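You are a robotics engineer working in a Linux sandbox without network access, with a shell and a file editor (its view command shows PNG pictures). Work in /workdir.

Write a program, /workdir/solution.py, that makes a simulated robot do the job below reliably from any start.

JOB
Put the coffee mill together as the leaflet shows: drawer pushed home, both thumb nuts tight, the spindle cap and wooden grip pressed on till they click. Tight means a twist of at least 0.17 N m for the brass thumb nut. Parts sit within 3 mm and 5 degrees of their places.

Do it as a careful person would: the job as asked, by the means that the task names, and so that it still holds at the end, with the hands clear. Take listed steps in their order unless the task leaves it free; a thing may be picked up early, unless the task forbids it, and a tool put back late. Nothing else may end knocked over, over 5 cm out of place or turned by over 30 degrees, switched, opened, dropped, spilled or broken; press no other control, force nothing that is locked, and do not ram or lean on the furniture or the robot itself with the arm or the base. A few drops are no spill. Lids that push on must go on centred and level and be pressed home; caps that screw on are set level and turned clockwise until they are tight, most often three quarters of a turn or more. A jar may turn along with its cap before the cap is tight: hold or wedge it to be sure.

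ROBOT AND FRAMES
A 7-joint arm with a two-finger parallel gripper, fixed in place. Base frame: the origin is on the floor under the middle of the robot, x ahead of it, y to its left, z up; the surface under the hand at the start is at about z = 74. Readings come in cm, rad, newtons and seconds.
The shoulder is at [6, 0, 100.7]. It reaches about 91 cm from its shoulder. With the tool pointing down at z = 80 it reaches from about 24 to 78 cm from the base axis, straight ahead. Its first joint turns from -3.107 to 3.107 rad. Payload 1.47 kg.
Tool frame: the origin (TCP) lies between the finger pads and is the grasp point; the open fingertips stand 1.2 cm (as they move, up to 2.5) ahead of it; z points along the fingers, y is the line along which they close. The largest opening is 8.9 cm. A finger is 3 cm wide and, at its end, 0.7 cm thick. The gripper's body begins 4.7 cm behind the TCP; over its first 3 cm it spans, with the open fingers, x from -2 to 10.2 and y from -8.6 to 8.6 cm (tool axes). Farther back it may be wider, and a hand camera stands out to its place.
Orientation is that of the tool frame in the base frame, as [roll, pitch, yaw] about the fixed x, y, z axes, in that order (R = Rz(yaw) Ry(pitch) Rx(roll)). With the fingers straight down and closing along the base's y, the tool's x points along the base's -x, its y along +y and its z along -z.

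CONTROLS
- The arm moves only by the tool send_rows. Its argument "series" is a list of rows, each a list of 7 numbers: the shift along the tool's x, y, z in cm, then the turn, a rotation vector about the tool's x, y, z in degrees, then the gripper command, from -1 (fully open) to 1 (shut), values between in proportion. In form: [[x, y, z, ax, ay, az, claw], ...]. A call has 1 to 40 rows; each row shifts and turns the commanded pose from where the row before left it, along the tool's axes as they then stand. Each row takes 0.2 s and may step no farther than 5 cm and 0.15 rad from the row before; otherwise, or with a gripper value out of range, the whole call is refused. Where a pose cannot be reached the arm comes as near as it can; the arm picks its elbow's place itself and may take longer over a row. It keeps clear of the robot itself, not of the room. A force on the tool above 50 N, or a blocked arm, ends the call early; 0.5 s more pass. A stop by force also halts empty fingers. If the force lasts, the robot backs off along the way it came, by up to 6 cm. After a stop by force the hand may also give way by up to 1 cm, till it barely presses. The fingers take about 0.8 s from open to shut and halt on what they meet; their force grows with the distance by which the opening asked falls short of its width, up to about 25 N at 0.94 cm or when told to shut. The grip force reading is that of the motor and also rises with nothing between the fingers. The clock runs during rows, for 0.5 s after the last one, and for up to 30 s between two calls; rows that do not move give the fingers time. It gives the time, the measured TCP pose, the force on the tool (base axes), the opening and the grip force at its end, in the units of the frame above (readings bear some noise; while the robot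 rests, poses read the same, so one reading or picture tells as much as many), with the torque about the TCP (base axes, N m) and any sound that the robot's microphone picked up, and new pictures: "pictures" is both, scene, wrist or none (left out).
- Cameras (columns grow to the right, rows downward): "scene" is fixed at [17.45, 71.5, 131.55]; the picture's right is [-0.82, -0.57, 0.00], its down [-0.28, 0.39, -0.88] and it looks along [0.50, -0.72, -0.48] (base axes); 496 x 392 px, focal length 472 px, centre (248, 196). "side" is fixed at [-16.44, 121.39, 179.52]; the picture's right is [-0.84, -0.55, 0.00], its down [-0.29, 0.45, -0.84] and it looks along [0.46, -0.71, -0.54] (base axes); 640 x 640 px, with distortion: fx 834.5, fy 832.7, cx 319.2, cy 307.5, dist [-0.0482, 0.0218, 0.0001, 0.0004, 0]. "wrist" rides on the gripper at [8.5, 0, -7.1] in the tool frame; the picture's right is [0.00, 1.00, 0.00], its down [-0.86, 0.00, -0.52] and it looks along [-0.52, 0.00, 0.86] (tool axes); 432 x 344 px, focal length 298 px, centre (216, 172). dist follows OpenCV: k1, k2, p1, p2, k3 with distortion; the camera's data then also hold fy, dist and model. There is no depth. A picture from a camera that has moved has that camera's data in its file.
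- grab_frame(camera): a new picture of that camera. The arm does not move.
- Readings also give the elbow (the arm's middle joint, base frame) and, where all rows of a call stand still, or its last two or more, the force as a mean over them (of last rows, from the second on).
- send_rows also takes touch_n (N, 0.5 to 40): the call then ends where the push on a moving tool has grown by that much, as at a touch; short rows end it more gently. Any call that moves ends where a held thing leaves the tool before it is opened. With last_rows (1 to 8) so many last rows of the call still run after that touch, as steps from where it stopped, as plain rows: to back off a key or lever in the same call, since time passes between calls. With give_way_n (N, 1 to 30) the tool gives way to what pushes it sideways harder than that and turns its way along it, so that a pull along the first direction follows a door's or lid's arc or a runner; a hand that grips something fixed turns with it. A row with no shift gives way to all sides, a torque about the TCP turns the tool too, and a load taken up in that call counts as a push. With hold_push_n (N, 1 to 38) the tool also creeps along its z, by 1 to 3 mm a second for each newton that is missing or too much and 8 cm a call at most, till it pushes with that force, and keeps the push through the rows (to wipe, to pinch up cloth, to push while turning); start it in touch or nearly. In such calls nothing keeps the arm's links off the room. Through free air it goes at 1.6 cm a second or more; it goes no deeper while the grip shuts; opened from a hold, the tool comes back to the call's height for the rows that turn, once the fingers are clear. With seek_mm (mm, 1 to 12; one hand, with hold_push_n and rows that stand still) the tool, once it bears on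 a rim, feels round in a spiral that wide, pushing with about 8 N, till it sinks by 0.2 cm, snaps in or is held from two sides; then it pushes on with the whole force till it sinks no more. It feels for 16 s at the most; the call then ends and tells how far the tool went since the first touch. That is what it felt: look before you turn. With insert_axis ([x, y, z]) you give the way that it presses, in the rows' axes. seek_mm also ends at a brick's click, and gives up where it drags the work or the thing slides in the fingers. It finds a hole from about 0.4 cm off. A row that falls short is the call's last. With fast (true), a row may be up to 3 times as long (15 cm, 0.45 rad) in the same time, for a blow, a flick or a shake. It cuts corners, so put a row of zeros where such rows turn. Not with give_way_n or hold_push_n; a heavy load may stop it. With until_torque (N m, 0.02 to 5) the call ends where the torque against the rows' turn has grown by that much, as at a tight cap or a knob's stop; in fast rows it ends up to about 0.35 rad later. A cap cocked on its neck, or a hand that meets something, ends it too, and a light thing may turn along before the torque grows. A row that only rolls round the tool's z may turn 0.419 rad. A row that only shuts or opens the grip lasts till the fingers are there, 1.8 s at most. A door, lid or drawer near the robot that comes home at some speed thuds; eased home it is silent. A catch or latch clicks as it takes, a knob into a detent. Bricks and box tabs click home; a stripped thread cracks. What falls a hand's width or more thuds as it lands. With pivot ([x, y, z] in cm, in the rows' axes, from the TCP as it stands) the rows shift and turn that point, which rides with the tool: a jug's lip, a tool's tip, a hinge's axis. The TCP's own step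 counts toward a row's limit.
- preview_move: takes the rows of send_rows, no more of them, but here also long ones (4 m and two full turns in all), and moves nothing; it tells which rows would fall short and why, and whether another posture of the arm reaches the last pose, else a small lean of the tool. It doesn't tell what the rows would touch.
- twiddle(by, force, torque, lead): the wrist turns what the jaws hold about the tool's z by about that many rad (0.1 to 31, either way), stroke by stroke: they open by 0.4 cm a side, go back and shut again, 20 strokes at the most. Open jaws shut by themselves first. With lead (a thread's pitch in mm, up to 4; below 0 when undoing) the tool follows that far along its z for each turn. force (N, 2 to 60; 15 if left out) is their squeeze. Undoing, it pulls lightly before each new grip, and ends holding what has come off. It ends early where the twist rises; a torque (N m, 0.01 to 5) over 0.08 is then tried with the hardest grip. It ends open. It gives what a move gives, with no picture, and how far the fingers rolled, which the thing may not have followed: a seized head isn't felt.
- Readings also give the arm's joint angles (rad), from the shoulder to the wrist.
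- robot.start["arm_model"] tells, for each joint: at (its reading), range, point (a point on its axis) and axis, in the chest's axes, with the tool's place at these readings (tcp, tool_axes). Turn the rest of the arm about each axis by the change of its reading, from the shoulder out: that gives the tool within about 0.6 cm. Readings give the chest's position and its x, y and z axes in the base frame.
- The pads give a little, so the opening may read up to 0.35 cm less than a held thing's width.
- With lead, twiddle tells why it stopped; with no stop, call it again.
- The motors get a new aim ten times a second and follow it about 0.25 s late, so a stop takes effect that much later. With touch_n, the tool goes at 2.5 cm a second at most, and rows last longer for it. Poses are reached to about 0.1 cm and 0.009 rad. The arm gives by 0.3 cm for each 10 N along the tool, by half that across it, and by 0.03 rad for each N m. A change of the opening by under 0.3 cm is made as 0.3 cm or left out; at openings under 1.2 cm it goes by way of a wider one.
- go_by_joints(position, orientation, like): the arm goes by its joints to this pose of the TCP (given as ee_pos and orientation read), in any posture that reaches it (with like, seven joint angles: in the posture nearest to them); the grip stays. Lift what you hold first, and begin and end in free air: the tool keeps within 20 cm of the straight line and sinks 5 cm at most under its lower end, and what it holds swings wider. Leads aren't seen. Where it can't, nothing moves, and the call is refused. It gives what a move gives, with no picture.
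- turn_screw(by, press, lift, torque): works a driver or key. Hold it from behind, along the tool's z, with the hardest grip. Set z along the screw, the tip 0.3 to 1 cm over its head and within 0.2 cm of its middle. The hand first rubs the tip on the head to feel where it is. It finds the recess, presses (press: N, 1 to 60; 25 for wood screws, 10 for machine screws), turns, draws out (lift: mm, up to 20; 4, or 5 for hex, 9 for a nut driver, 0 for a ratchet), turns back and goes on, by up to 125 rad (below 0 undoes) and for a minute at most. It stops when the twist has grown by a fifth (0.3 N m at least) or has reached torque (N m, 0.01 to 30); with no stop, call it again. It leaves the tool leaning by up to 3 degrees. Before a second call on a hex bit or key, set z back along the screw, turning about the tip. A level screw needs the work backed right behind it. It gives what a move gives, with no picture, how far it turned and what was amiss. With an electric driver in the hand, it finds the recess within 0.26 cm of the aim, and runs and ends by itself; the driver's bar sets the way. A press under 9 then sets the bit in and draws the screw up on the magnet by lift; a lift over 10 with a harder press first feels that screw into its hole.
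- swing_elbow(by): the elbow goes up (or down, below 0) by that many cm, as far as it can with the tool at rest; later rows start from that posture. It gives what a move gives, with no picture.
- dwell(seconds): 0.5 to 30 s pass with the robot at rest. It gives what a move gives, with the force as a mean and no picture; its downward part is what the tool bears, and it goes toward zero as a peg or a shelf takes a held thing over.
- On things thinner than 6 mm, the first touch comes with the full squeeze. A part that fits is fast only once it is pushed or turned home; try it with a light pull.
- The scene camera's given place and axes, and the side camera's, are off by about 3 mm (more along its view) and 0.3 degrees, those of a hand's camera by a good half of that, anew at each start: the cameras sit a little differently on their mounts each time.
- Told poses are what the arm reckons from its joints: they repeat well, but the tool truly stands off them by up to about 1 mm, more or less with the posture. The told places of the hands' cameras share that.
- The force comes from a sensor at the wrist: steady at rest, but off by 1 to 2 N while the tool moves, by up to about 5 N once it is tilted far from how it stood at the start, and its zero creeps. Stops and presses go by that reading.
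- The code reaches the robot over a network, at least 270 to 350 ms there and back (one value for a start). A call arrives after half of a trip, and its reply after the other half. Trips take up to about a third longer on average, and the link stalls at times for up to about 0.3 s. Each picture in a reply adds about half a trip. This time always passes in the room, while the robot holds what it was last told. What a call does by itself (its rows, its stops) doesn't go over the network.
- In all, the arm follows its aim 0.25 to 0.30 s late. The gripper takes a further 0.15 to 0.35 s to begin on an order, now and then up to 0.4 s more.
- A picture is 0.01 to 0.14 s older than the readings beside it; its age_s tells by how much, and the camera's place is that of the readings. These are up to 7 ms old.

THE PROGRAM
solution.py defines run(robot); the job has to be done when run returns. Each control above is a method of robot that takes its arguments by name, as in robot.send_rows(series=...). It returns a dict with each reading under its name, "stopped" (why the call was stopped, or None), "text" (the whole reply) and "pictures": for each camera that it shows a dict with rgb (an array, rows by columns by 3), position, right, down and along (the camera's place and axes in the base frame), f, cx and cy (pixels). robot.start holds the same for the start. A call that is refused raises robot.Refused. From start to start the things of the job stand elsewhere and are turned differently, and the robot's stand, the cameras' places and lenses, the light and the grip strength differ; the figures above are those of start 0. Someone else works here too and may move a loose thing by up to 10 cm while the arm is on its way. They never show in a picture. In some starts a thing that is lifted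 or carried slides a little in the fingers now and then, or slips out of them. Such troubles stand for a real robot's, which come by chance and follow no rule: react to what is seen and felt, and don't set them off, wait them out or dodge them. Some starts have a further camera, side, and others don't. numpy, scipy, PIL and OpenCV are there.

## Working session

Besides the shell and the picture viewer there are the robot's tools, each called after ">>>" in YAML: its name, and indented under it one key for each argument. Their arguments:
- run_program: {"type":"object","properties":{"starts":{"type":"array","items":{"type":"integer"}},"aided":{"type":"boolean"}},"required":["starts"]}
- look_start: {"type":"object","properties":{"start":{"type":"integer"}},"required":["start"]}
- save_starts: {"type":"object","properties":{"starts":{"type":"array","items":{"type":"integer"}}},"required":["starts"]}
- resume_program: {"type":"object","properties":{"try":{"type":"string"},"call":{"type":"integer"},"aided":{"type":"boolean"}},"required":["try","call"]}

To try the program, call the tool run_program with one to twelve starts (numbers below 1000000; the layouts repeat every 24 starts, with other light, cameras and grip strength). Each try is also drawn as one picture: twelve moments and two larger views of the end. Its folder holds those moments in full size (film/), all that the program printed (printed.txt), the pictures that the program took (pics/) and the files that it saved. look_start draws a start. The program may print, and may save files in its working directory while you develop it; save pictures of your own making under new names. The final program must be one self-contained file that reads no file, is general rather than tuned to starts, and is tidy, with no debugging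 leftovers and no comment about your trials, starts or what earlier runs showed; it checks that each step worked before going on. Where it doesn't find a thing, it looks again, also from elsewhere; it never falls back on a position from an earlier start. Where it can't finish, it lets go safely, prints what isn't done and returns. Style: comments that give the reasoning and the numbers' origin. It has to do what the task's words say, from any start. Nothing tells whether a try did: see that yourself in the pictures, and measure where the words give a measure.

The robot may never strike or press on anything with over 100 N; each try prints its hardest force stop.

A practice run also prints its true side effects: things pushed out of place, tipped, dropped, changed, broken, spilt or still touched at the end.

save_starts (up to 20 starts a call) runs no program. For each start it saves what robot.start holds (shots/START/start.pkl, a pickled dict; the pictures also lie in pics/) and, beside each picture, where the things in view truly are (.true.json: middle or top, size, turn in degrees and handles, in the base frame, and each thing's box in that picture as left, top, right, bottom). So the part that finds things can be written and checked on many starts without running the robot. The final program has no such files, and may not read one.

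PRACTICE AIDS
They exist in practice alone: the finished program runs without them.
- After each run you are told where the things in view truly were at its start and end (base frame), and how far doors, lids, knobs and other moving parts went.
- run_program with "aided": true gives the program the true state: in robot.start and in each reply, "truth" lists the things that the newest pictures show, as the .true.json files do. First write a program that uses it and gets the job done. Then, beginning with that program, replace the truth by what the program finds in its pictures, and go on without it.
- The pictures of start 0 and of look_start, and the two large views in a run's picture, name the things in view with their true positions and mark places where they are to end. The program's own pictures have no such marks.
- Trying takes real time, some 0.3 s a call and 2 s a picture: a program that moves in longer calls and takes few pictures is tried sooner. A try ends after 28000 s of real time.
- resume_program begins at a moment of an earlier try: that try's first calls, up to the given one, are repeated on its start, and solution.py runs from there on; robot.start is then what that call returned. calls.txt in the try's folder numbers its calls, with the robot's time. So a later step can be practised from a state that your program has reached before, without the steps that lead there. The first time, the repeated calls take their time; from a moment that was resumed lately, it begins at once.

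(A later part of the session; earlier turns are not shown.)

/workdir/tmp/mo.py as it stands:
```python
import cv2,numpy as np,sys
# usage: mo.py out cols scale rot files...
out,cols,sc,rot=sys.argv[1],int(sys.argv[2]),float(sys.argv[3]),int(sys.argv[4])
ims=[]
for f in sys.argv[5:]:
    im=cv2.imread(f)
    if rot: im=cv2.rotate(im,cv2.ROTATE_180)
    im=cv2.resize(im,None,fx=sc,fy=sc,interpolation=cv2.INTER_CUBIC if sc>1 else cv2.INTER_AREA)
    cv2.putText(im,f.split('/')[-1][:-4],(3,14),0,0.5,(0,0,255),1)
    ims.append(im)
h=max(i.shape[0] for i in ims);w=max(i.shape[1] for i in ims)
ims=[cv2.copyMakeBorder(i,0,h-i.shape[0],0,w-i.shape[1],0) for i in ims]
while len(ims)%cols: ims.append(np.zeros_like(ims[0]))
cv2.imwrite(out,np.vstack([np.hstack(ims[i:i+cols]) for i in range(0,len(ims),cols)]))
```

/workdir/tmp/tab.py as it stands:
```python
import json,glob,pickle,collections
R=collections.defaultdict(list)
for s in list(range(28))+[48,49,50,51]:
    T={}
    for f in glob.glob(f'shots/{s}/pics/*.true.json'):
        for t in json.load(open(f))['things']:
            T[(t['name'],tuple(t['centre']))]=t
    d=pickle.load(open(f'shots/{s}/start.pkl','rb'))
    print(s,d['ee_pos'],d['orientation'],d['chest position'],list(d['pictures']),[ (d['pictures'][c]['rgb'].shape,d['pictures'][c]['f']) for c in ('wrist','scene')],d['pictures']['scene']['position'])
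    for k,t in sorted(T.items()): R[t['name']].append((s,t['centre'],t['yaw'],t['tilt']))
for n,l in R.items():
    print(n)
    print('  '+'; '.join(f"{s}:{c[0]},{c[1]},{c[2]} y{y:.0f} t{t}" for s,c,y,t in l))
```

```bash
cd /workdir; python3 tmp/mo.py tmp/z.png 4 1 1 runs/004_start13/sv*.png; python3 tmp/mo.py tmp/z2.png 4 1 1 runs/004_start13/c0[0-9]_0*.png runs/004_start13/c1[0-5]_0*.png; python3 tmp/tab.py | head -60
```

```text
0 [38.95, 5.59, 107.71] [3.141, 0.0, -3.14] [0.0, 0.01, 100.7] ['scene', 'wrist', 'side'] [((344, 432, 3), 298.1), ((392, 496, 3), 471.6)] [ 17.45  71.5  131.55]
1 [41.25, 24.3, 108.38] [3.141, 0.0, 3.142] [-0.01, -0.02, 100.68] ['scene', 'wrist', 'side'] [((344, 432, 3), 298.1), ((392, 496, 3), 538.5)] [ -7.39  73.27 113.31]
2 [43.51, 13.92, 105.79] [-3.141, 0.0, 3.141] [0.02, 0.02, 100.68] ['scene', 'wrist', 'side'] [((344, 432, 3), 298.1), ((392, 496, 3), 436.6)] [ 13.85 -88.   115.19]
3 [44.08, -30.25, 104.57] [-3.14, 0.0, -3.14] [-0.0, 0.0, 100.7] ['scene', 'wrist', 'side'] [((344, 432, 3), 298.1), ((392, 496, 3), 505.8)] [ -5.64  60.19 130.45]
4 [38.35, -8.43, 112.44] [-3.142, 0.0, 3.141] [-0.0, -0.01, 100.7] ['scene', 'wrist', 'side'] [((344, 432, 3), 298.1), ((392, 496, 3), 538.5)] [ -0.71  60.13 111.92]
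5 [39.36, -24.37, 108.78] [-3.14, -0.002, -3.142] [-0.0, -0.01, 100.7] ['scene', 'wrist', 'side'] [((344, 432, 3), 298.1), ((392, 496, 3), 484.8)] [ -6.05  65.55 123.18]
6 [35.32, 34.05, 109.92] [3.142, 0.0, 3.141] [-0.0, -0.0, 100.69] ['scene', 'wrist', 'side'] [((344, 432, 3), 298.1), ((392, 496, 3), 406.7)] [ -7.93 -95.12 108.97]
7 [36.99, -3.93, 109.55] [-3.14, 0.0, -3.14] [-0.0, 0.02, 100.7] ['scene', 'wrist', 'side'] [((344, 432, 3), 298.1), ((392, 496, 3), 538.5)] [  5.86 102.06 147.52]
8 [35.39, 24.67, 111.3] [-3.142, 0.0, 3.142] [-0.0, -0.02, 100.7] ['scene', 'wrist', 'side'] [((344, 432, 3), 298.1), ((392, 496, 3), 438.0)] [ 13.54 -95.68 128.92]
9 [35.16, -24.16, 112.93] [3.141, 0.0, -3.142] [-0.01, -0.01, 100.71] ['scene', 'wrist', 'side'] [((344, 432, 3), 298.1), ((392, 496, 3), 498.6)] [-15.72  59.19 111.85]
10 [33.64, 38.65, 102.99] [-3.14, -0.002, 3.138] [0.01, 0.0, 100.7] ['scene', 'wrist', 'side'] [((344, 432, 3), 298.1), ((392, 496, 3), 414.8)] [  0.16 -86.86 111.28]
11 [36.02, 13.71, 103.48] [3.142, 0.0, -3.14] [0.01, 0.0, 100.71] ['scene', 'wrist', 'side'] [((344, 432, 3), 298.1), ((392, 496, 3), 496.0)] [ 14.13  78.91 116.23]
12 [44.27, 4.38, 107.18] [3.141, 0.0, -3.141] [0.01, -0.0, 100.69] ['scene', 'wrist', 'side'] [((344, 432, 3), 298.1), ((392, 496, 3), 520.1)] [  9.35  71.34 114.73]
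13 [45.24, -22.43, 104.93] [-3.142, 0.0, 3.141] [0.0, -0.0, 100.7] ['scene', 'wrist', 'side'] [((344, 432, 3), 298.1), ((392, 496, 3), 538.5)] [-12.86 105.98 132.11]
14 [44.57, 23.77, 104.55] [3.141, 0.0, -3.141] [-0.01, 0.0, 100.69] ['scene', 'wrist', 'side'] [((344, 432, 3), 298.1), ((392, 496, 3), 470.6)] [ -8.89  50.14 124.96]
15 [39.88, 21.05, 106.23] [3.142, -0.002, -3.14] [0.0, 0.01, 100.69] ['scene', 'wrist', 'side'] [((344, 432, 3), 298.1), ((392, 496, 3), 538.5)] [ 14.3  117.31 141.62]
16 [37.75, 10.61, 110.55] [3.141, 0.002, -3.138] [0.0, -0.01, 100.71] ['scene', 'wrist', 'side'] [((344, 432, 3), 298.1), ((392, 496, 3), 492.0)] [ -3.93  77.81 118.21]
17 [33.48, 27.79, 112.41] [3.141, 0.0, 3.141] [0.01, 0.0, 100.69] ['scene', 'wrist', 'side'] [((344, 432, 3), 298.1), ((392, 496, 3), 538.5)] [-28.47  70.99 147.54]
18 [44.02, -28.66, 110.43] [-3.142, 0.002, 3.141] [0.0, 0.01, 100.7] ['scene', 'wrist', 'side'] [((344, 432, 3), 298.1), ((392, 496, 3), 476.1)] [ 13.57  68.83 129.98]
19 [38.87, 25.18, 111.13] [3.141, 0.001, -3.14] [0.02, 0.01, 100.7] ['scene', 'wrist', 'side'] [((344, 432, 3), 298.1), ((392, 496, 3), 482.1)] [ 19.06  91.57 128.8 ]
20 [46.58, -14.23, 103.35] [3.14, 0.002, -3.14] [0.02, 0.0, 100.7] ['scene', 'wrist', 'side'] [((344, 432, 3), 298.1), ((392, 496, 3), 538.5)] [  4.49 123.97 132.35]
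21 [37.86, 25.72, 112.07] [-3.141, 0.0, -3.141] [0.01, -0.02, 100.69] ['scene', 'wrist', 'side'] [((344, 432, 3), 298.1), ((392, 496, 3), 537.6)] [ -8.57  66.16 118.56]
22 [38.83, -2.27, 108.9] [-3.14, 0.0, 3.142] [-0.0, 0.0, 100.71] ['scene', 'wrist', 'side'] [((344, 432, 3), 298.1), ((392, 496, 3), 538.5)] [-12.45 100.86 127.3 ]
23 [36.72, 38.76, 109.05] [-3.141, 0.0, 3.142] [0.01, -0.01, 100.69] ['scene', 'wrist', 'side'] [((344, 432, 3), 298.1), ((392, 496, 3), 538.5)] [  2.14 124.06 123.46]
24 [47.23, 24.8, 110.8] [-3.141, 0.0, -3.142] [0.01, -0.01, 100.69] ['scene', 'wrist', 'side'] [((344, 432, 3), 298.1), ((392, 496, 3), 510.0)] [  7.85  66.46 129.53]
25 [41.59, 30.21, 103.33] [-3.141, 0.0, -3.14] [-0.01, 0.01, 100.7] ['scene', 'wrist', 'side'] [((344, 432, 3), 298.1), ((392, 496, 3), 538.5)] [-13.81  66.96 114.66]
26 [44.36, -29.74, 103.05] [-3.141, 0.001, -3.14] [0.01, -0.01, 100.7] ['scene', 'wrist', 'side'] [((344, 432, 3), 298.1), ((392, 496, 3), 437.5)] [ 14.17 -88.99 111.61]
27 [42.94, -7.25, 108.63] [-3.14, 0.0, 3.141] [-0.02, -0.01, 100.7] ['scene', 'wrist', 'side'] [((344, 432, 3), 298.1), ((392, 496, 3), 506.5)] [  3.8   73.57 115.43]
48 [31.19, 41.94, 106.06] [3.142, 0.0, -3.14] [0.0, 0.03, 100.69] ['scene', 'wrist', 'side'] [((344, 432, 3), 298.1), ((392, 496, 3), 517.1)] [ -2.87  71.78 116.78]
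49 [38.12, 8.99, 108.14] [-3.141, 0.0, 3.141] [-0.01, -0.0, 100.71] ['scene', 'wrist', 'side'] [((344, 432, 3), 298.1), ((392, 496, 3), 518.8)] [  7.22  84.37 108.54]
50 [39.48, -26.51, 109.83] [-3.142, 0.002, 3.142] [-0.01, 0.02, 100.7] ['scene', 'wrist', 'side'] [((344, 432, 3), 298.1), ((392, 496, 3), 481.6)] [ 37.07 -96.72 118.89]
51 [41.9, -29.33, 104.1] [-3.14, 0.0, -3.142] [-0.01, 0.01, 100.7] ['scene', 'wrist', 'side'] [((344, 432, 3), 298.1), ((392, 496, 3), 494.6)] [ -2.09  64.66 127.85]
bean hopper
  0:80.6,31.7,76.5 y-128 t11; 1:71.5,41.1,76.6 y-82 t12; 2:82.0,31.4,76.9 y-6 t0; 3:76.3,31.8,76.9 y92 t0; 4:70.8,15.5,76.9 y-72 t0; 5:78.0,33.0,76.9 y-135 t0; 6:81.5,19.1,76.5 y-85 t10; 7:72.3,22.8,76.9 y-90 t0; 8:76.7,26.8,76.5 y17 t10; 9:72.3,31.0,76.6 y102 t13; 10:80.5,21.0,76.6 y-149 t12; 11:78.3,27.8,76.9 y89 t0; 12:78.3,27.6,76.1 y23 t0; 13:72.3,27.8,76.9 y-90 t0; 14:77.0,25.1,76.7 y-151 t15; 15:78.9,43.0,76.9 y-153 t0; 16:70.4,37.7,76.9 y90 t0; 17:78.2,20.8,76.9 y114 t0; 18:76.5,22.7,76.9 y48 t0; 19:72.9,42.4,76.9 y-80 t0; 20:77.3,46.2,76.6 y55 t11; 21:81.0,32.4,76.5 y-87 t11; 22:77.2,29.1,76.9 y-135 t0; 23:71.3,46.3,76.6 y72 t12; 24:80.6,31.7,76.5 y-128 t11; 25:71.5,41.1,76.6 y-82 t12; 26:82.0,31.4,76.9 y-6 t0; 27:76.3,31.8,76.9 y92 t0; 48:80.6,31.7,76.5 y-128 t11; 49:71.5,41.1,76.6 y-82 t12; 50:82.0,31.4,76.9 y-6 t0; 51:76.3,31.8,76.9 y92 t0
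bearing bush
  0:58.4,31.3,74.7 y79 t0; 1:59.8,44.0,74.7 y110 t0; 2:59.8,32.2,75.5 y39 t0; 3:55.2,39.8,74.7 y-72 t0; 4:56.6,15.4,75.5 y129 t0; 5:54.3,45.7,74.7 y-12 t0; 6:57.6,8.0,75.5 y-104 t0; 7:55.2,34.7,74.7 y19 t0; 8:48.5,23.6,75.5 y-99 t0; 9:58.8,13.3,75.5 y-19 t0; 10:57.0,20.0,75.5 y-90 t0; 11:47.2,32.2,75.0 y-68 t55; 12:59.4,12.4,75.5 y16 t0; 13:57.0,20.0,75.5 y-90 t0; 14:52.4,30.0,74.7 y175 t0; 15:53.4,42.4,75.5 y43 t0; 16:48.1,49.5,74.7 y179 t0; 17:54.1,28.8,74.7 y-151 t0; 18:56.3,30.8,74.7 y162 t0; 19:49.2,42.6,75.5 y-78 t0; 20:53.8,43.8,75.5 y110 t0; 21:56.0,31.6,75.5 y-93 t0; 22:47.6,35.4,74.8 y98 t4; 23:59.9,31.7,75.5 y154 t0; 24:58.4,31.3,74.7 y79 t0; 25:59.8,44.0,74.7 y110 t0; 26:59.8,32.2,75.5 y39 t0; 27:55.2,39.8,74.7 y-72 t0; 48:58.4,31.3,74.7 y79 t0; 49:59.8,44.0,74.7 y110 t0; 50:59.8,32.2,75.5 y39 t0; 51:55.2,39.8,74.7 y-72 t0
brass pillar
  0:68.5,24.8,77.1 y-10 t0; 0:69.6,33.1,76.3 y31 t0; 1:62.5,8.8,76.3 y-126 t0; 1:70.0,28.4,77.1 y61 t0; 2:66.9,8.9,77.1 y108 t0; 2:69.9,41.5,76.3 y-94 t0; 3:70.8,16.9,77.1 y96 t0; 3:77.1,16.9,77.1 y162 t0; 4:61.5,1.0,77.1 y-67 t0; 4:61.9,28.1,74.8 y-180 t90; 5:65.1,10.1,74.8 y-2 t90; 5:66.7,44.4,76.3 y-177 t0; 6:62.9,30.8,76.3 y-173 t0; 6:66.6,29.7,76.3 y27 t0; 7:69.4,1.3,76.3 y-19 t0; 7:81.6,22.3,76.3 y-170 t0; 8:65.6,-3.4,76.3 y36 t0; 8:68.1,4.9,77.1 y3 t0; 9:61.0,28.4,77.1 y-2 t0; 9:67.4,14.2,77.1 y-49 t0; 10:69.5,16.6,77.1 y-133 t0; 10:74.1,38.9,76.3 y139 t0; 11:71.5,15.5,77.1 y82 t0; 11:76.3,16.9,77.1 y161 t0; 12:63.6,27.8,76.3 y-13 t0; 12:68.4,16.1,77.1 y-50 t0; 13:70.6,38.7,76.3 y28 t0; 13:73.3,6.6,76.3 y100 t0; 14:65.7,11.3,77.1 y-56 t0; 14:73.1,2.1,77.1 y25 t0; 15:73.0,25.8,77.1 y161 t0; 15:73.9,15.1,76.3 y-161 t0; 16:66.2,51.0,76.3 y-14 t0; 16:71.1,47.4,76.3 y87 t0; 17:61.7,17.2,77.1 y164 t0; 17:65.3,29.7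,76.3 y25 t0; 18:64.4,28.4,76.3 y-98 t0; 18:65.2,33.5,76.3 y110 t0; 19:62.3,50.8,76.3 y74 t0; 19:66.6,16.3,76.3 y89 t0; 20:64.7,44.3,77.1 y27 t0; 20:80.8,32.6,76.3 y123 t0; 21:74.2,8.6,77.1 y91 t0; 21:77.0,19.4,77.1 y-103 t0; 22:66.0,29.5,77.1 y125 t0; 22:68.5,17.0,77.1 y-147 t0; 23:69.0,24.5,77.1 y131 t0; 23:81.3,34.3,76.3 y-136 t0; 24:68.5,24.8,77.1 y-10 t0; 24:69.6,33.1,76.3 y31 t0; 25:62.5,8.8,76.3 y-126 t0; 25:70.0,28.4,77.1 y61 t0; 26:66.9,8.9,77.1 y108 t0; 26:69.9,41.5,76.3 y-94 t0; 27:70.8,16.9,77.1 y96 t0; 27:77.1,16.9,77.1 y162 t0; 48:68.5,24.8,77.1 y-10 t0; 48:69.6,33.1,76.3 y31 t0; 49:62.5,8.8,76.3 y-126 t0; 49:70.0,28.4,77.1 y61 t0; 50:66.9,8.9,77.1 y108 t0; 50:69.9,41.5,76.3 y-94 t0; 51:70.8,16.9,77.1 y96 t0; 51:77.1,16.9,77.1 y162 t0
coffee mill
  0:70.3,-8.8,81.9 y-91 t0; 1:67.5,-3.1,81.9 y87 t0; 2:70.5,-8.4,81.9 y-90 t0; 3:68.3,-5.2,81.9 y90 t0; 4:59.0,-15.0,81.9 y173 t0; 5:65.1,-1.0,81.9 y-161 t0; 6:64.6,-16.3,81.9 y-31 t0; 7:70.8,-9.5,81.9 y-177 t0; 8:70.3,-16.9,81.9 y-90 t0; 9:63.6,-12.5,81.9 y170 t0; 10:67.5,-6.0,81.9 y-90 t0; 11:72.9,-3.9,81.9 y5 t0; 12:58.6,-15.0,81.9 y-77 t0; 13:68.6,-6.4,81.9 y-93 t0; 14:63.3,-15.0,81.9 y176 t0; 15:70.1,3.0,81.9 y-98 t0; 16:67.5,4.0,81.9 y-90 t0; 17:67.3,-17.4,81.9 y89 t0; 18:65.0,-15.0,81.9 y-159 t0; 19:59.6,4.1,81.9 y-93 t0; 20:65.4,6.4,81.9 y-12 t0; 21:68.2,-4.2,81.9 y-88 t0; 22:67.7,-6.2,81.9 y-92 t0; 23:65.2,4.0,81.9 y16 t0; 24:70.3,-8.8,81.9 y-91 t0; 25:67.5,-3.1,81.9 y87 t0; 26:70.5,-8.4,81.9 y-90 t0; 27:68.3,-5.2,81.9 y90 t0; 48:70.3,-8.8,81.9 y-91 t0; 49:67.5,-3.1,81.9 y87 t0; 50:70.5,-8.4,81.9 y-90 t0; 51:68.3,-5.2,81.9 y90 t0
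coil spring
  0:70.1,3.9,75.8 y165 t0; 1:70.6,9.8,75.0 y24 t0; 2:67.7,23.1,75.8 y31 t0; 3:65.7,33.5,75.8 y147 t0; 4:74.6,-0.6,75.8 y63 t0; 5:67.4,21.4,75.8 y-163 t0; 6:68.3,8.8,75.8 y2 t0; 7:61.9,36.4,75.0 y-152 t0; 8:64.8,24.3,75.8 y-118 t0; 9:63.1,33.3,75.0 y159 t0; 10:68.6,5.2,75.0 y15 t0; 11:62.8,38.7,75.0 y-161 t0; 12:71.4,11.0,75.8 y-165 t0; 13:61.9,26.2,75.8 y46 t0; 14:82.0,6.7,75.0 y-165 t0; 15:73.3,31.7,75.8 y71 t0; 16:69.7,14.9,75.0 y-176 t0; 17:65.1,-3.5,75.0 y-156 t0; 18:62.6,-0.5,75.8 y-107 t0; 19:62.3,43.0,75.8 y91 t0; 20:69.0,35.2,75.8 y68 t0; 21:69.2,17.6,75.8 y-163 t0; 22:65.5,41.3,75.0 y-163 t0; 23:70.5,29.4,75.8 y166 t0; 24:70.1,3.9,75.8 y165 t0; 25:70.6,9.8,75.0 y24 t0; 26:67.7,23.1,75.8 y31 t0; 27:65.7,33.5,75.8 y147 t0; 48:70.1,3.9,75.8 y165 t0; 49:70.6,9.8,75.0 y24 t0; 50:67.7,23.1,75.8 y31 t0; 51:65.7,33.5,75.8 y147 t0
crank handle
  0:63.5,-31.0,76.4 y-90 t0; 1:58.5,-21.0,76.4 y-90 t0; 2:63.5,-26.0,76.4 y-90 t0; 3:58.5,-26.0,76.4 y-90 t0; 4:58.5,-36.0,76.4 y-90 t0; 5:58.5,-21.0,76.4 y-90 t0; 6:58.5,-36.0,76.4 y-90 t0; 7:59.0,-28.2,76.4 y-94 t0; 8:57.5,-34.2,76.4 y-81 t0; 9:58.3,-32.2,76.4 y-90 t0; 10:58.1,-26.5,76.4 y-89 t0; 11:58.5,-26.0,76.4 y-90 t0; 12:59.5,-36.9,76.4 y129 t0; 13:58.5,-26.0,76.4 y-90 t0; 14:58.8,-33.8,76.4 y-104 t0; 15:63.5,-16.0,76.4 y-90 t0; 16:59.4,-13.0,76.4 y-54 t0; 17:61.8,-33.9,76.4 y95 t0; 18:59.9,-36.0,76.4 y-99 t0; 19:58.5,-16.0,76.4 y-90 t0; 20:58.4,-10.7,76.1 y97 t6; 21:58.5,-26.0,76.4 y-90 t0; 22:58.5,-26.0,76.4 y-90 t0; 23:56.4,-18.3,76.4 y-90 t0; 24:63.5,-31.0,76.4 y-90 t0; 25:58.5,-21.0,76.4 y-90 t0; 26:63.5,-26.0,76.4 y-90 t0; 27:58.5,-26.0,76.4 y-90 t0; 48:63.5,-31.0,76.4 y-90 t0; 49:58.5,-21.0,76.4 y-90 t0; 50:63.5,-26.0,76.4 y-90 t0; 51:58.5,-26.0,76.4 y-90 t0
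fibre washer
  0:57.0,-29.0,75.7 y-90 t0; 1:52.0,-19.0,75.7 y-90 t0; 2:57.0,-24.0,75.7 y-90 t0; 3:52.0,-24.0,75.7 y-90 t0; 4:52.0,-34.0,75.7 y-90 t0; 5:52.0,-19.0,75.7 y-90 t0; 6:52.0,-34.0,75.7 y-90 t0; 7:52.0,-29.0,75.7 y-90 t0; 8:51.7,-34.6,75.7 y-90 t0; 9:51.8,-30.2,75.7 y-90 t0; 10:51.5,-24.6,75.7 y-89 t0; 11:52.0,-24.0,75.7 y-90 t0; 12:52.0,-34.0,75.7 y-90 t0; 13:52.0,-24.0,75.7 y-90 t0; 14:52.0,-34.0,75.7 y-90 t0; 15:57.0,-14.0,75.7 y-90 t0; 16:52.0,-14.0,75.7 y-90 t0; 17:52.0,-34.0,75.7 y-90 t0; 18:52.0,-34.0,75.7 y-90 t0; 19:52.0,-14.0,75.7 y-90 t0; 20:51.2,-14.6,75.7 y-91 t0; 21:52.0,-24.0,75.7 y-90 t0; 22:52.0,-24.0,75.7 y-90 t0; 23:50.5,-14.2,75.7 y-87 t0; 24:57.0,-29.0,75.7 y-90 t0; 25:52.0,-19.0,75.7 y-90 t0; 26:57.0,-24.0,75.7 y-90 t0; 27:52.0,-24.0,75.7 y-90 t0; 48:57.0,-29.0,75.7 y-90 t0; 49:52.0,-19.0,75.7 y-90 t0; 50:57.0,-24.0,75.7 y-90 t0; 51:52.0,-24.0,75.7 y-90 t0
hopper lid
  0:69.4,-27.5,75.9 y105 t0; 0:80.1,-31.2,75.9 y-90 t0; 1:67.3,-21.2,75.9 y-90 t0; 1:75.1,-21.2,75.9 y-90 t0; 2:72.3,-26.2,75.9 y-90 t0; 2:80.1,-26.2,75.9 y-90 t0; 3:65.0,-22.0,75.9 y-93 t0; 3:75.1,-26.2,75.9 y-90 t0; 4:67.3,-36.2,75.9 y-90 t0; 4:75.1,-36.2,75.9 y-90 t0; 5:67.3,-21.2,75.9 y-90 t0; 5:75.1,-21.2,75.9 y-90 t0; 6:67.3,-36.2,75.9 y-90 t0; 6:75.1,-36.2,75.9 y-90 t0; 7:67.3,-31.2,75.9 y-90 t0; 7:75.1,-31.2,75.9 y-90 t0; 8:67.0,-36.7,75.9 y-90 t0; 8:74.8,-36.7,75.9 y-90 t0; 9:67.1,-32.4,75.9 y-90 t0; 9:74.9,-32.4,75.9 y-90 t0; 10:65.6,-22.6,75.9 y-118 t0; 10:74.7,-26.4,75.9 y-89 t0; 11:65.6,-26.0,75.9 y-74 t0; 11:75.1,-26.2,75.9 y-90 t0; 12:67.3,-36.2,75.9 y-90 t0; 12:73.8,-32.3,75.9 y90 t0; 13:67.3,-26.2,75.9 y-90 t0; 13:75.1,-26.2,75.9 y-90 t0; 14:67.3,-36.2,75.9 y-90 t0; 14:75.1,-36.2,75.9 y-90 t0; 15:72.3,-16.2,75.9 y-90 t0; 15:80.1,-16.2,75.9 y-90 t0; 16:67.3,-16.2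,75.9 y-90 t0; 16:75.1,-16.2,75.9 y-90 t0; 17:67.3,-36.2,75.9 y-90 t0; 17:75.1,-36.2,75.9 y-90 t0; 18:67.3,-36.2,75.9 y-90 t0; 18:75.1,-36.2,75.9 y-90 t0; 19:64.4,-13.2,75.9 y-82 t0; 19:75.1,-16.2,75.9 y-90 t0; 20:66.5,-17.1,75.9 y-91 t0; 20:74.3,-17.3,75.9 y-91 t0; 21:67.3,-26.2,75.9 y-90 t0; 21:75.1,-26.2,75.9 y-90 t0; 22:66.2,-27.3,75.9 y-129 t0; 22:75.1,-26.2,75.9 y-90 t0; 23:64.0,-13.5,75.9 y-111 t0; 23:73.7,-15.1,75.9 y-87 t0; 24:69.4,-27.5,75.9 y105 t0; 24:80.1,-31.2,75.9 y-90 t0; 25:67.3,-21.2,75.9 y-90 t0; 25:75.1,-21.2,75.9 y-90 t0; 26:72.3,-26.2,75.9 y-90 t0; 26:80.1,-26.2,75.9 y-90 t0; 27:65.0,-22.0,75.9 y-93 t0; 27:75.1,-26.2,75.9 y-90 t0; 48:69.4,-27.5,75.9 y105 t0; 48:80.1,-31.2,75.9 y-90 t0; 49:67.3,-21.2,75.9 y-90 t0; 49:75.1,-21.2,75.9 y-90 t0; 50:72.3,-26.2,75.9 y-90 t0; 50:80.1,-26.2,75.9 y-90 t0; 51:65.0,-22.0,75.9 y-93 t0; 51:75.1,-26.2,75.9 y-90 t0
iron bridge
  0:56.0,16.0,76.0 y-90 t0; 1:51.0,26.0,76.0 y-90 t0; 2:56.0,21.0,76.0 y-90 t0; 3:51.0,21.0,76.0 y-90 t0; 4:51.0,11.0,76.0 y-90 t0; 5:51.0,26.0,76.0 y-90 t0; 6:51.0,11.0,76.0 y-90 t0; 7:51.0,16.0,76.0 y-90 t0; 8:51.0,11.0,76.0 y-90 t0; 9:51.0,16.0,76.0 y-90 t0; 10:51.0,21.0,76.0 y-90 t0; 11:51.0,21.0,76.0 y-90 t0; 12:51.0,11.0,76.0 y-90 t0; 13:51.0,21.0,76.0 y-90 t0; 14:51.0,11.0,76.0 y-90 t0; 15:56.0,31.0,76.0 y-90 t0; 16:51.0,31.0,76.0 y-90 t0; 17:51.0,11.0,76.0 y-90 t0; 18:51.0,11.0,76.0 y-90 t0; 19:51.0,31.0,76.0 y-90 t0; 20:51.0,31.0,76.0 y-90 t0; 21:51.0,21.0,76.0 y-90 t0; 22:51.0,21.0,76.0 y-90 t0; 23:51.0,31.0,76.0 y-90 t0; 24:56.0,16.0,76.0 y-90 t0; 25:51.0,26.0,76.0 y-90 t0; 26:56.0,21.0,76.0 y-90 t0; 27:51.0,21.0,76.0 y-90 t0; 48:56.0,16.0,76.0 y-90 t0; 49:51.0,26.0,76.0 y-90 t0; 50:56.0,21.0,76.0 y-90 t0; 51:51.0,21.0,76.0 y-90 t0
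mill drawer
  0:73.2,-55.0,76.9 y104 t5; 1:68.7,-42.9,77.0 y-2 t7; 2:69.8,-43.3,77.2 y98 t0; 3:58.1,-48.5,77.0 y-82 t6; 4:64.0,-54.3,77.2 y115 t0; 5:64.1,-40.6,77.2 y28 t0; 6:68.2,-59.9,77.0 y130 t4; 7:70.2,-51.2,77.2 y-77 t0; 8:64.9,-55.3,77.2 y11 t0; 9:70.3,-46.4,77.2 y-90 t0; 10:69.3,-49.3,77.0 y42 t5; 11:63.2,-38.7,77.2 y-89 t0; 12:60.7,-50.9,77.2 y4 t0; 13:70.7,-39.4,77.2 y85 t0; 14:68.3,-58.2,77.0 y13 t6; 15:68.4,-35.9,77.2 y-111 t0; 16:66.2,-33.5,77.2 y-41 t0; 17:68.6,-52.9,77.2 y96 t0; 18:70.5,-50.2,77.2 y-90 t0; 19:69.8,-31.9,77.2 y-81 t0; 20:69.3,-31.2,77.2 y-91 t0; 21:70.0,-45.2,77.2 y-21 t0; 22:61.9,-49.4,77.0 y-124 t4; 23:65.5,-36.3,77.2 y96 t9; 24:73.2,-55.0,76.9 y104 t5; 25:68.7,-42.9,77.0 y-2 t7; 26:69.8,-43.3,77.2 y98 t0; 27:58.1,-48.5,77.0 y-82 t6; 48:73.2,-55.0,76.9 y104 t5; 49:68.7,-42.9,77.0 y-2 t7; 50:69.8,-43.3,77.2 y98 t0; 51:58.1,-48.5,77.0 y-82 t6
mill spindle
  0:74.5,5.5,81.4 y-90 t0; 1:69.5,15.5,81.4 y-90 t0; 2:74.5,10.5,81.4 y-90 t0; 3:69.5,10.5,81.4 y-90 t0; 4:69.5,0.5,81.4 y-90 t0; 5:69.5,15.5,81.4 y-90 t0; 6:69.5,0.5,81.4 y-90 t0; 7:69.5,5.5,81.4 y-90 t0; 8:69.5,0.5,81.4 y-90 t0; 9:69.5,5.5,81.4 y-90 t0; 10:69.5,10.5,81.4 y-90 t0; 11:69.5,10.5,81.4 y-90 t0; 12:69.5,0.5,81.4 y-90 t0; 13:69.5,10.5,81.4 y-90 t0; 14:69.5,0.5,81.4 y-90 t0; 15:74.5,20.5,81.4 y-90 t0; 16:69.5,20.5,81.4 y-90 t0; 17:69.5,0.5,81.4 y-90 t0; 18:69.5,0.5,81.4 y-90 t0; 19:69.5,20.5,81.4 y-90 t0; 20:69.5,20.5,81.4 y-90 t0; 21:69.5,10.5,81.4 y-90 t0; 22:69.5,10.5,81.4 y-90 t0; 23:69.5,20.5,81.4 y-90 t0; 24:74.5,5.5,81.4 y-90 t0; 25:69.5,15.5,81.4 y-90 t0; 26:74.5,10.5,81.4 y-90 t0; 27:69.5,10.5,81.4 y-90 t0; 48:74.5,5.5,81.4 y-90 t0; 49:69.5,15.5,81.4 y-90 t0; 50:74.5,10.5,81.4 y-90 t0; 51:69.5,10.5,81.4 y-90 t0
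ring burr
  0:75.4,10.9,76.1 y180 t0; 1:71.9,21.6,76.1 y140 t0; 2:77.0,19.3,76.1 y-95 t0; 3:61.7,40.9,75.3 y7 t0; 4:81.5,22.2,75.3 y179 t0; 5:63.6,38.8,76.1 y-41 t0; 6:75.0,6.5,76.1 y-90 t0; 7:62.2,22.0,76.1 y15 t0; 8:73.7,5.9,76.1 y-63 t0; 9:75.7,2.7,76.1 y25 t0; 10:75.2,9.0,76.1 y-9 t0; 11:75.7,9.2,76.1 y96 t0; 12:81.5,11.5,75.3 y-7 t0; 13:73.3,16.7,76.1 y145 t0; 14:73.1,9.0,76.1 y149 t0; 15:84.7,26.7,75.9 y-130 t20; 16:80.1,34.0,75.8 y-5 t16; 17:68.6,8.1,76.1 y71 t0; 18:75.9,7.7,76.1 y-162 t0; 19:75.9,14.1,75.3 y127 t0; 20:77.5,27.1,76.1 y1 t0; 21:67.6,43.5,75.3 y142 t0; 22:75.9,10.8,76.1 y129 t0; 23:75.4,18.8,76.1 y132 t0; 24:75.4,10.9,76.1 y180 t0; 25:71.9,21.6,76.1 y140 t0; 26:77.0,19.3,76.1 y-95 t0; 27:61.7,40.9,75.3 y7 t0; 48:75.4,10.9,76.1 y180 t0; 49:71.9,21.6,76.1 y140 t0; 50:77.0,19.3,76.1 y-95 t0; 51:61.7,40.9,75.3 y7 t0
setting wheel
  0:61.5,8.0,75.8 y-90 t0; 1:56.5,18.0,75.8 y-90 t0; 2:61.5,13.0,75.8 y-90 t0; 3:56.5,13.0,75.8 y-90 t0; 4:56.5,3.0,75.8 y-90 t0; 5:56.5,18.0,75.8 y-90 t0; 6:56.5,3.0,75.8 y-90 t0; 7:56.5,8.0,75.8 y-90 t0; 8:56.5,3.0,75.8 y-90 t0; 9:56.5,8.0,75.8 y-90 t0; 10:56.5,13.0,75.8 y-90 t0; 11:56.5,13.0,75.8 y-90 t0; 12:56.5,3.0,75.8 y-90 t0; 13:56.5,13.0,75.8 y-90 t0; 14:56.5,3.0,75.8 y-90 t0; 15:61.5,23.0,75.8 y-90 t0; 16:56.5,23.0,75.8 y-90 t0; 17:56.5,3.0,75.8 y-90 t0; 18:56.5,3.0,75.8 y-90 t0; 19:56.5,23.0,75.8 y-90 t0; 20:56.5,23.0,75.8 y-90 t0; 21:56.5,13.0,75.8 y-90 t0; 22:56.5,13.0,75.8 y-90 t0; 23:56.5,23.0,75.8 y-90 t0; 24:61.5,8.0,75.8 y-90 t0; 25:56.5,18.0,75.8 y-90 t0; 26:61.5,13.0,75.8 y-90 t0; 27:56.5,13.0,75.8 y-90 t0; 48:61.5,8.0,75.8 y-90 t0; 49:56.5,18.0,75.8 y-90 t0; 50:61.5,13.0,75.8 y-90 t0; 51:56.5,13.0,75.8 y-90 t0
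spring collar
  0:68.0,9.5,75.8 y-90 t0; 1:63.0,19.5,75.8 y-90 t0; 2:68.0,14.5,75.8 y-90 t0; 3:63.0,14.5,75.8 y-90 t0; 4:63.0,4.5,75.8 y-90 t0; 5:63.0,19.5,75.8 y-90 t0; 6:63.0,4.5,75.8 y-90 t0; 7:63.0,9.5,75.8 y-90 t0; 8:63.0,4.5,75.8 y-90 t0; 9:63.0,9.5,75.8 y-90 t0; 10:63.0,14.5,75.8 y-90 t0; 11:63.0,14.5,75.8 y-90 t0; 12:63.0,4.5,75.8 y-90 t0; 13:63.0,14.5,75.8 y-90 t0; 14:63.0,4.5,75.8 y-90 t0; 15:68.0,24.5,75.8 y-90 t0; 16:63.0,24.5,75.8 y-90 t0; 17:63.0,4.5,75.8 y-90 t0; 18:63.0,4.5,75.8 y-90 t0; 19:63.0,24.5,75.8 y-90 t0; 20:63.0,24.5,75.8 y-90 t0; 21:63.0,14.5,75.8 y-90 t0; 22:63.0,14.5,75.8 y-90 t0; 23:63.0,24.5,75.8 y-90 t0; 24:68.0,9.5,75.8 y-90 t0; 25:63.0,19.5,75.8 y-90 t0; 26:68.0,14.5,75.8 y-90 t0; 27:63.0,14.5,75.8 y-90 t0; 48:68.0,9.5,75.8 y-90 t0; 49:63.0,19.5,75.8 y-90 t0; 50:68.0,14.5,75.8 y-90 t0; 51:63.0,14.5,75.8 y-90 t0
```

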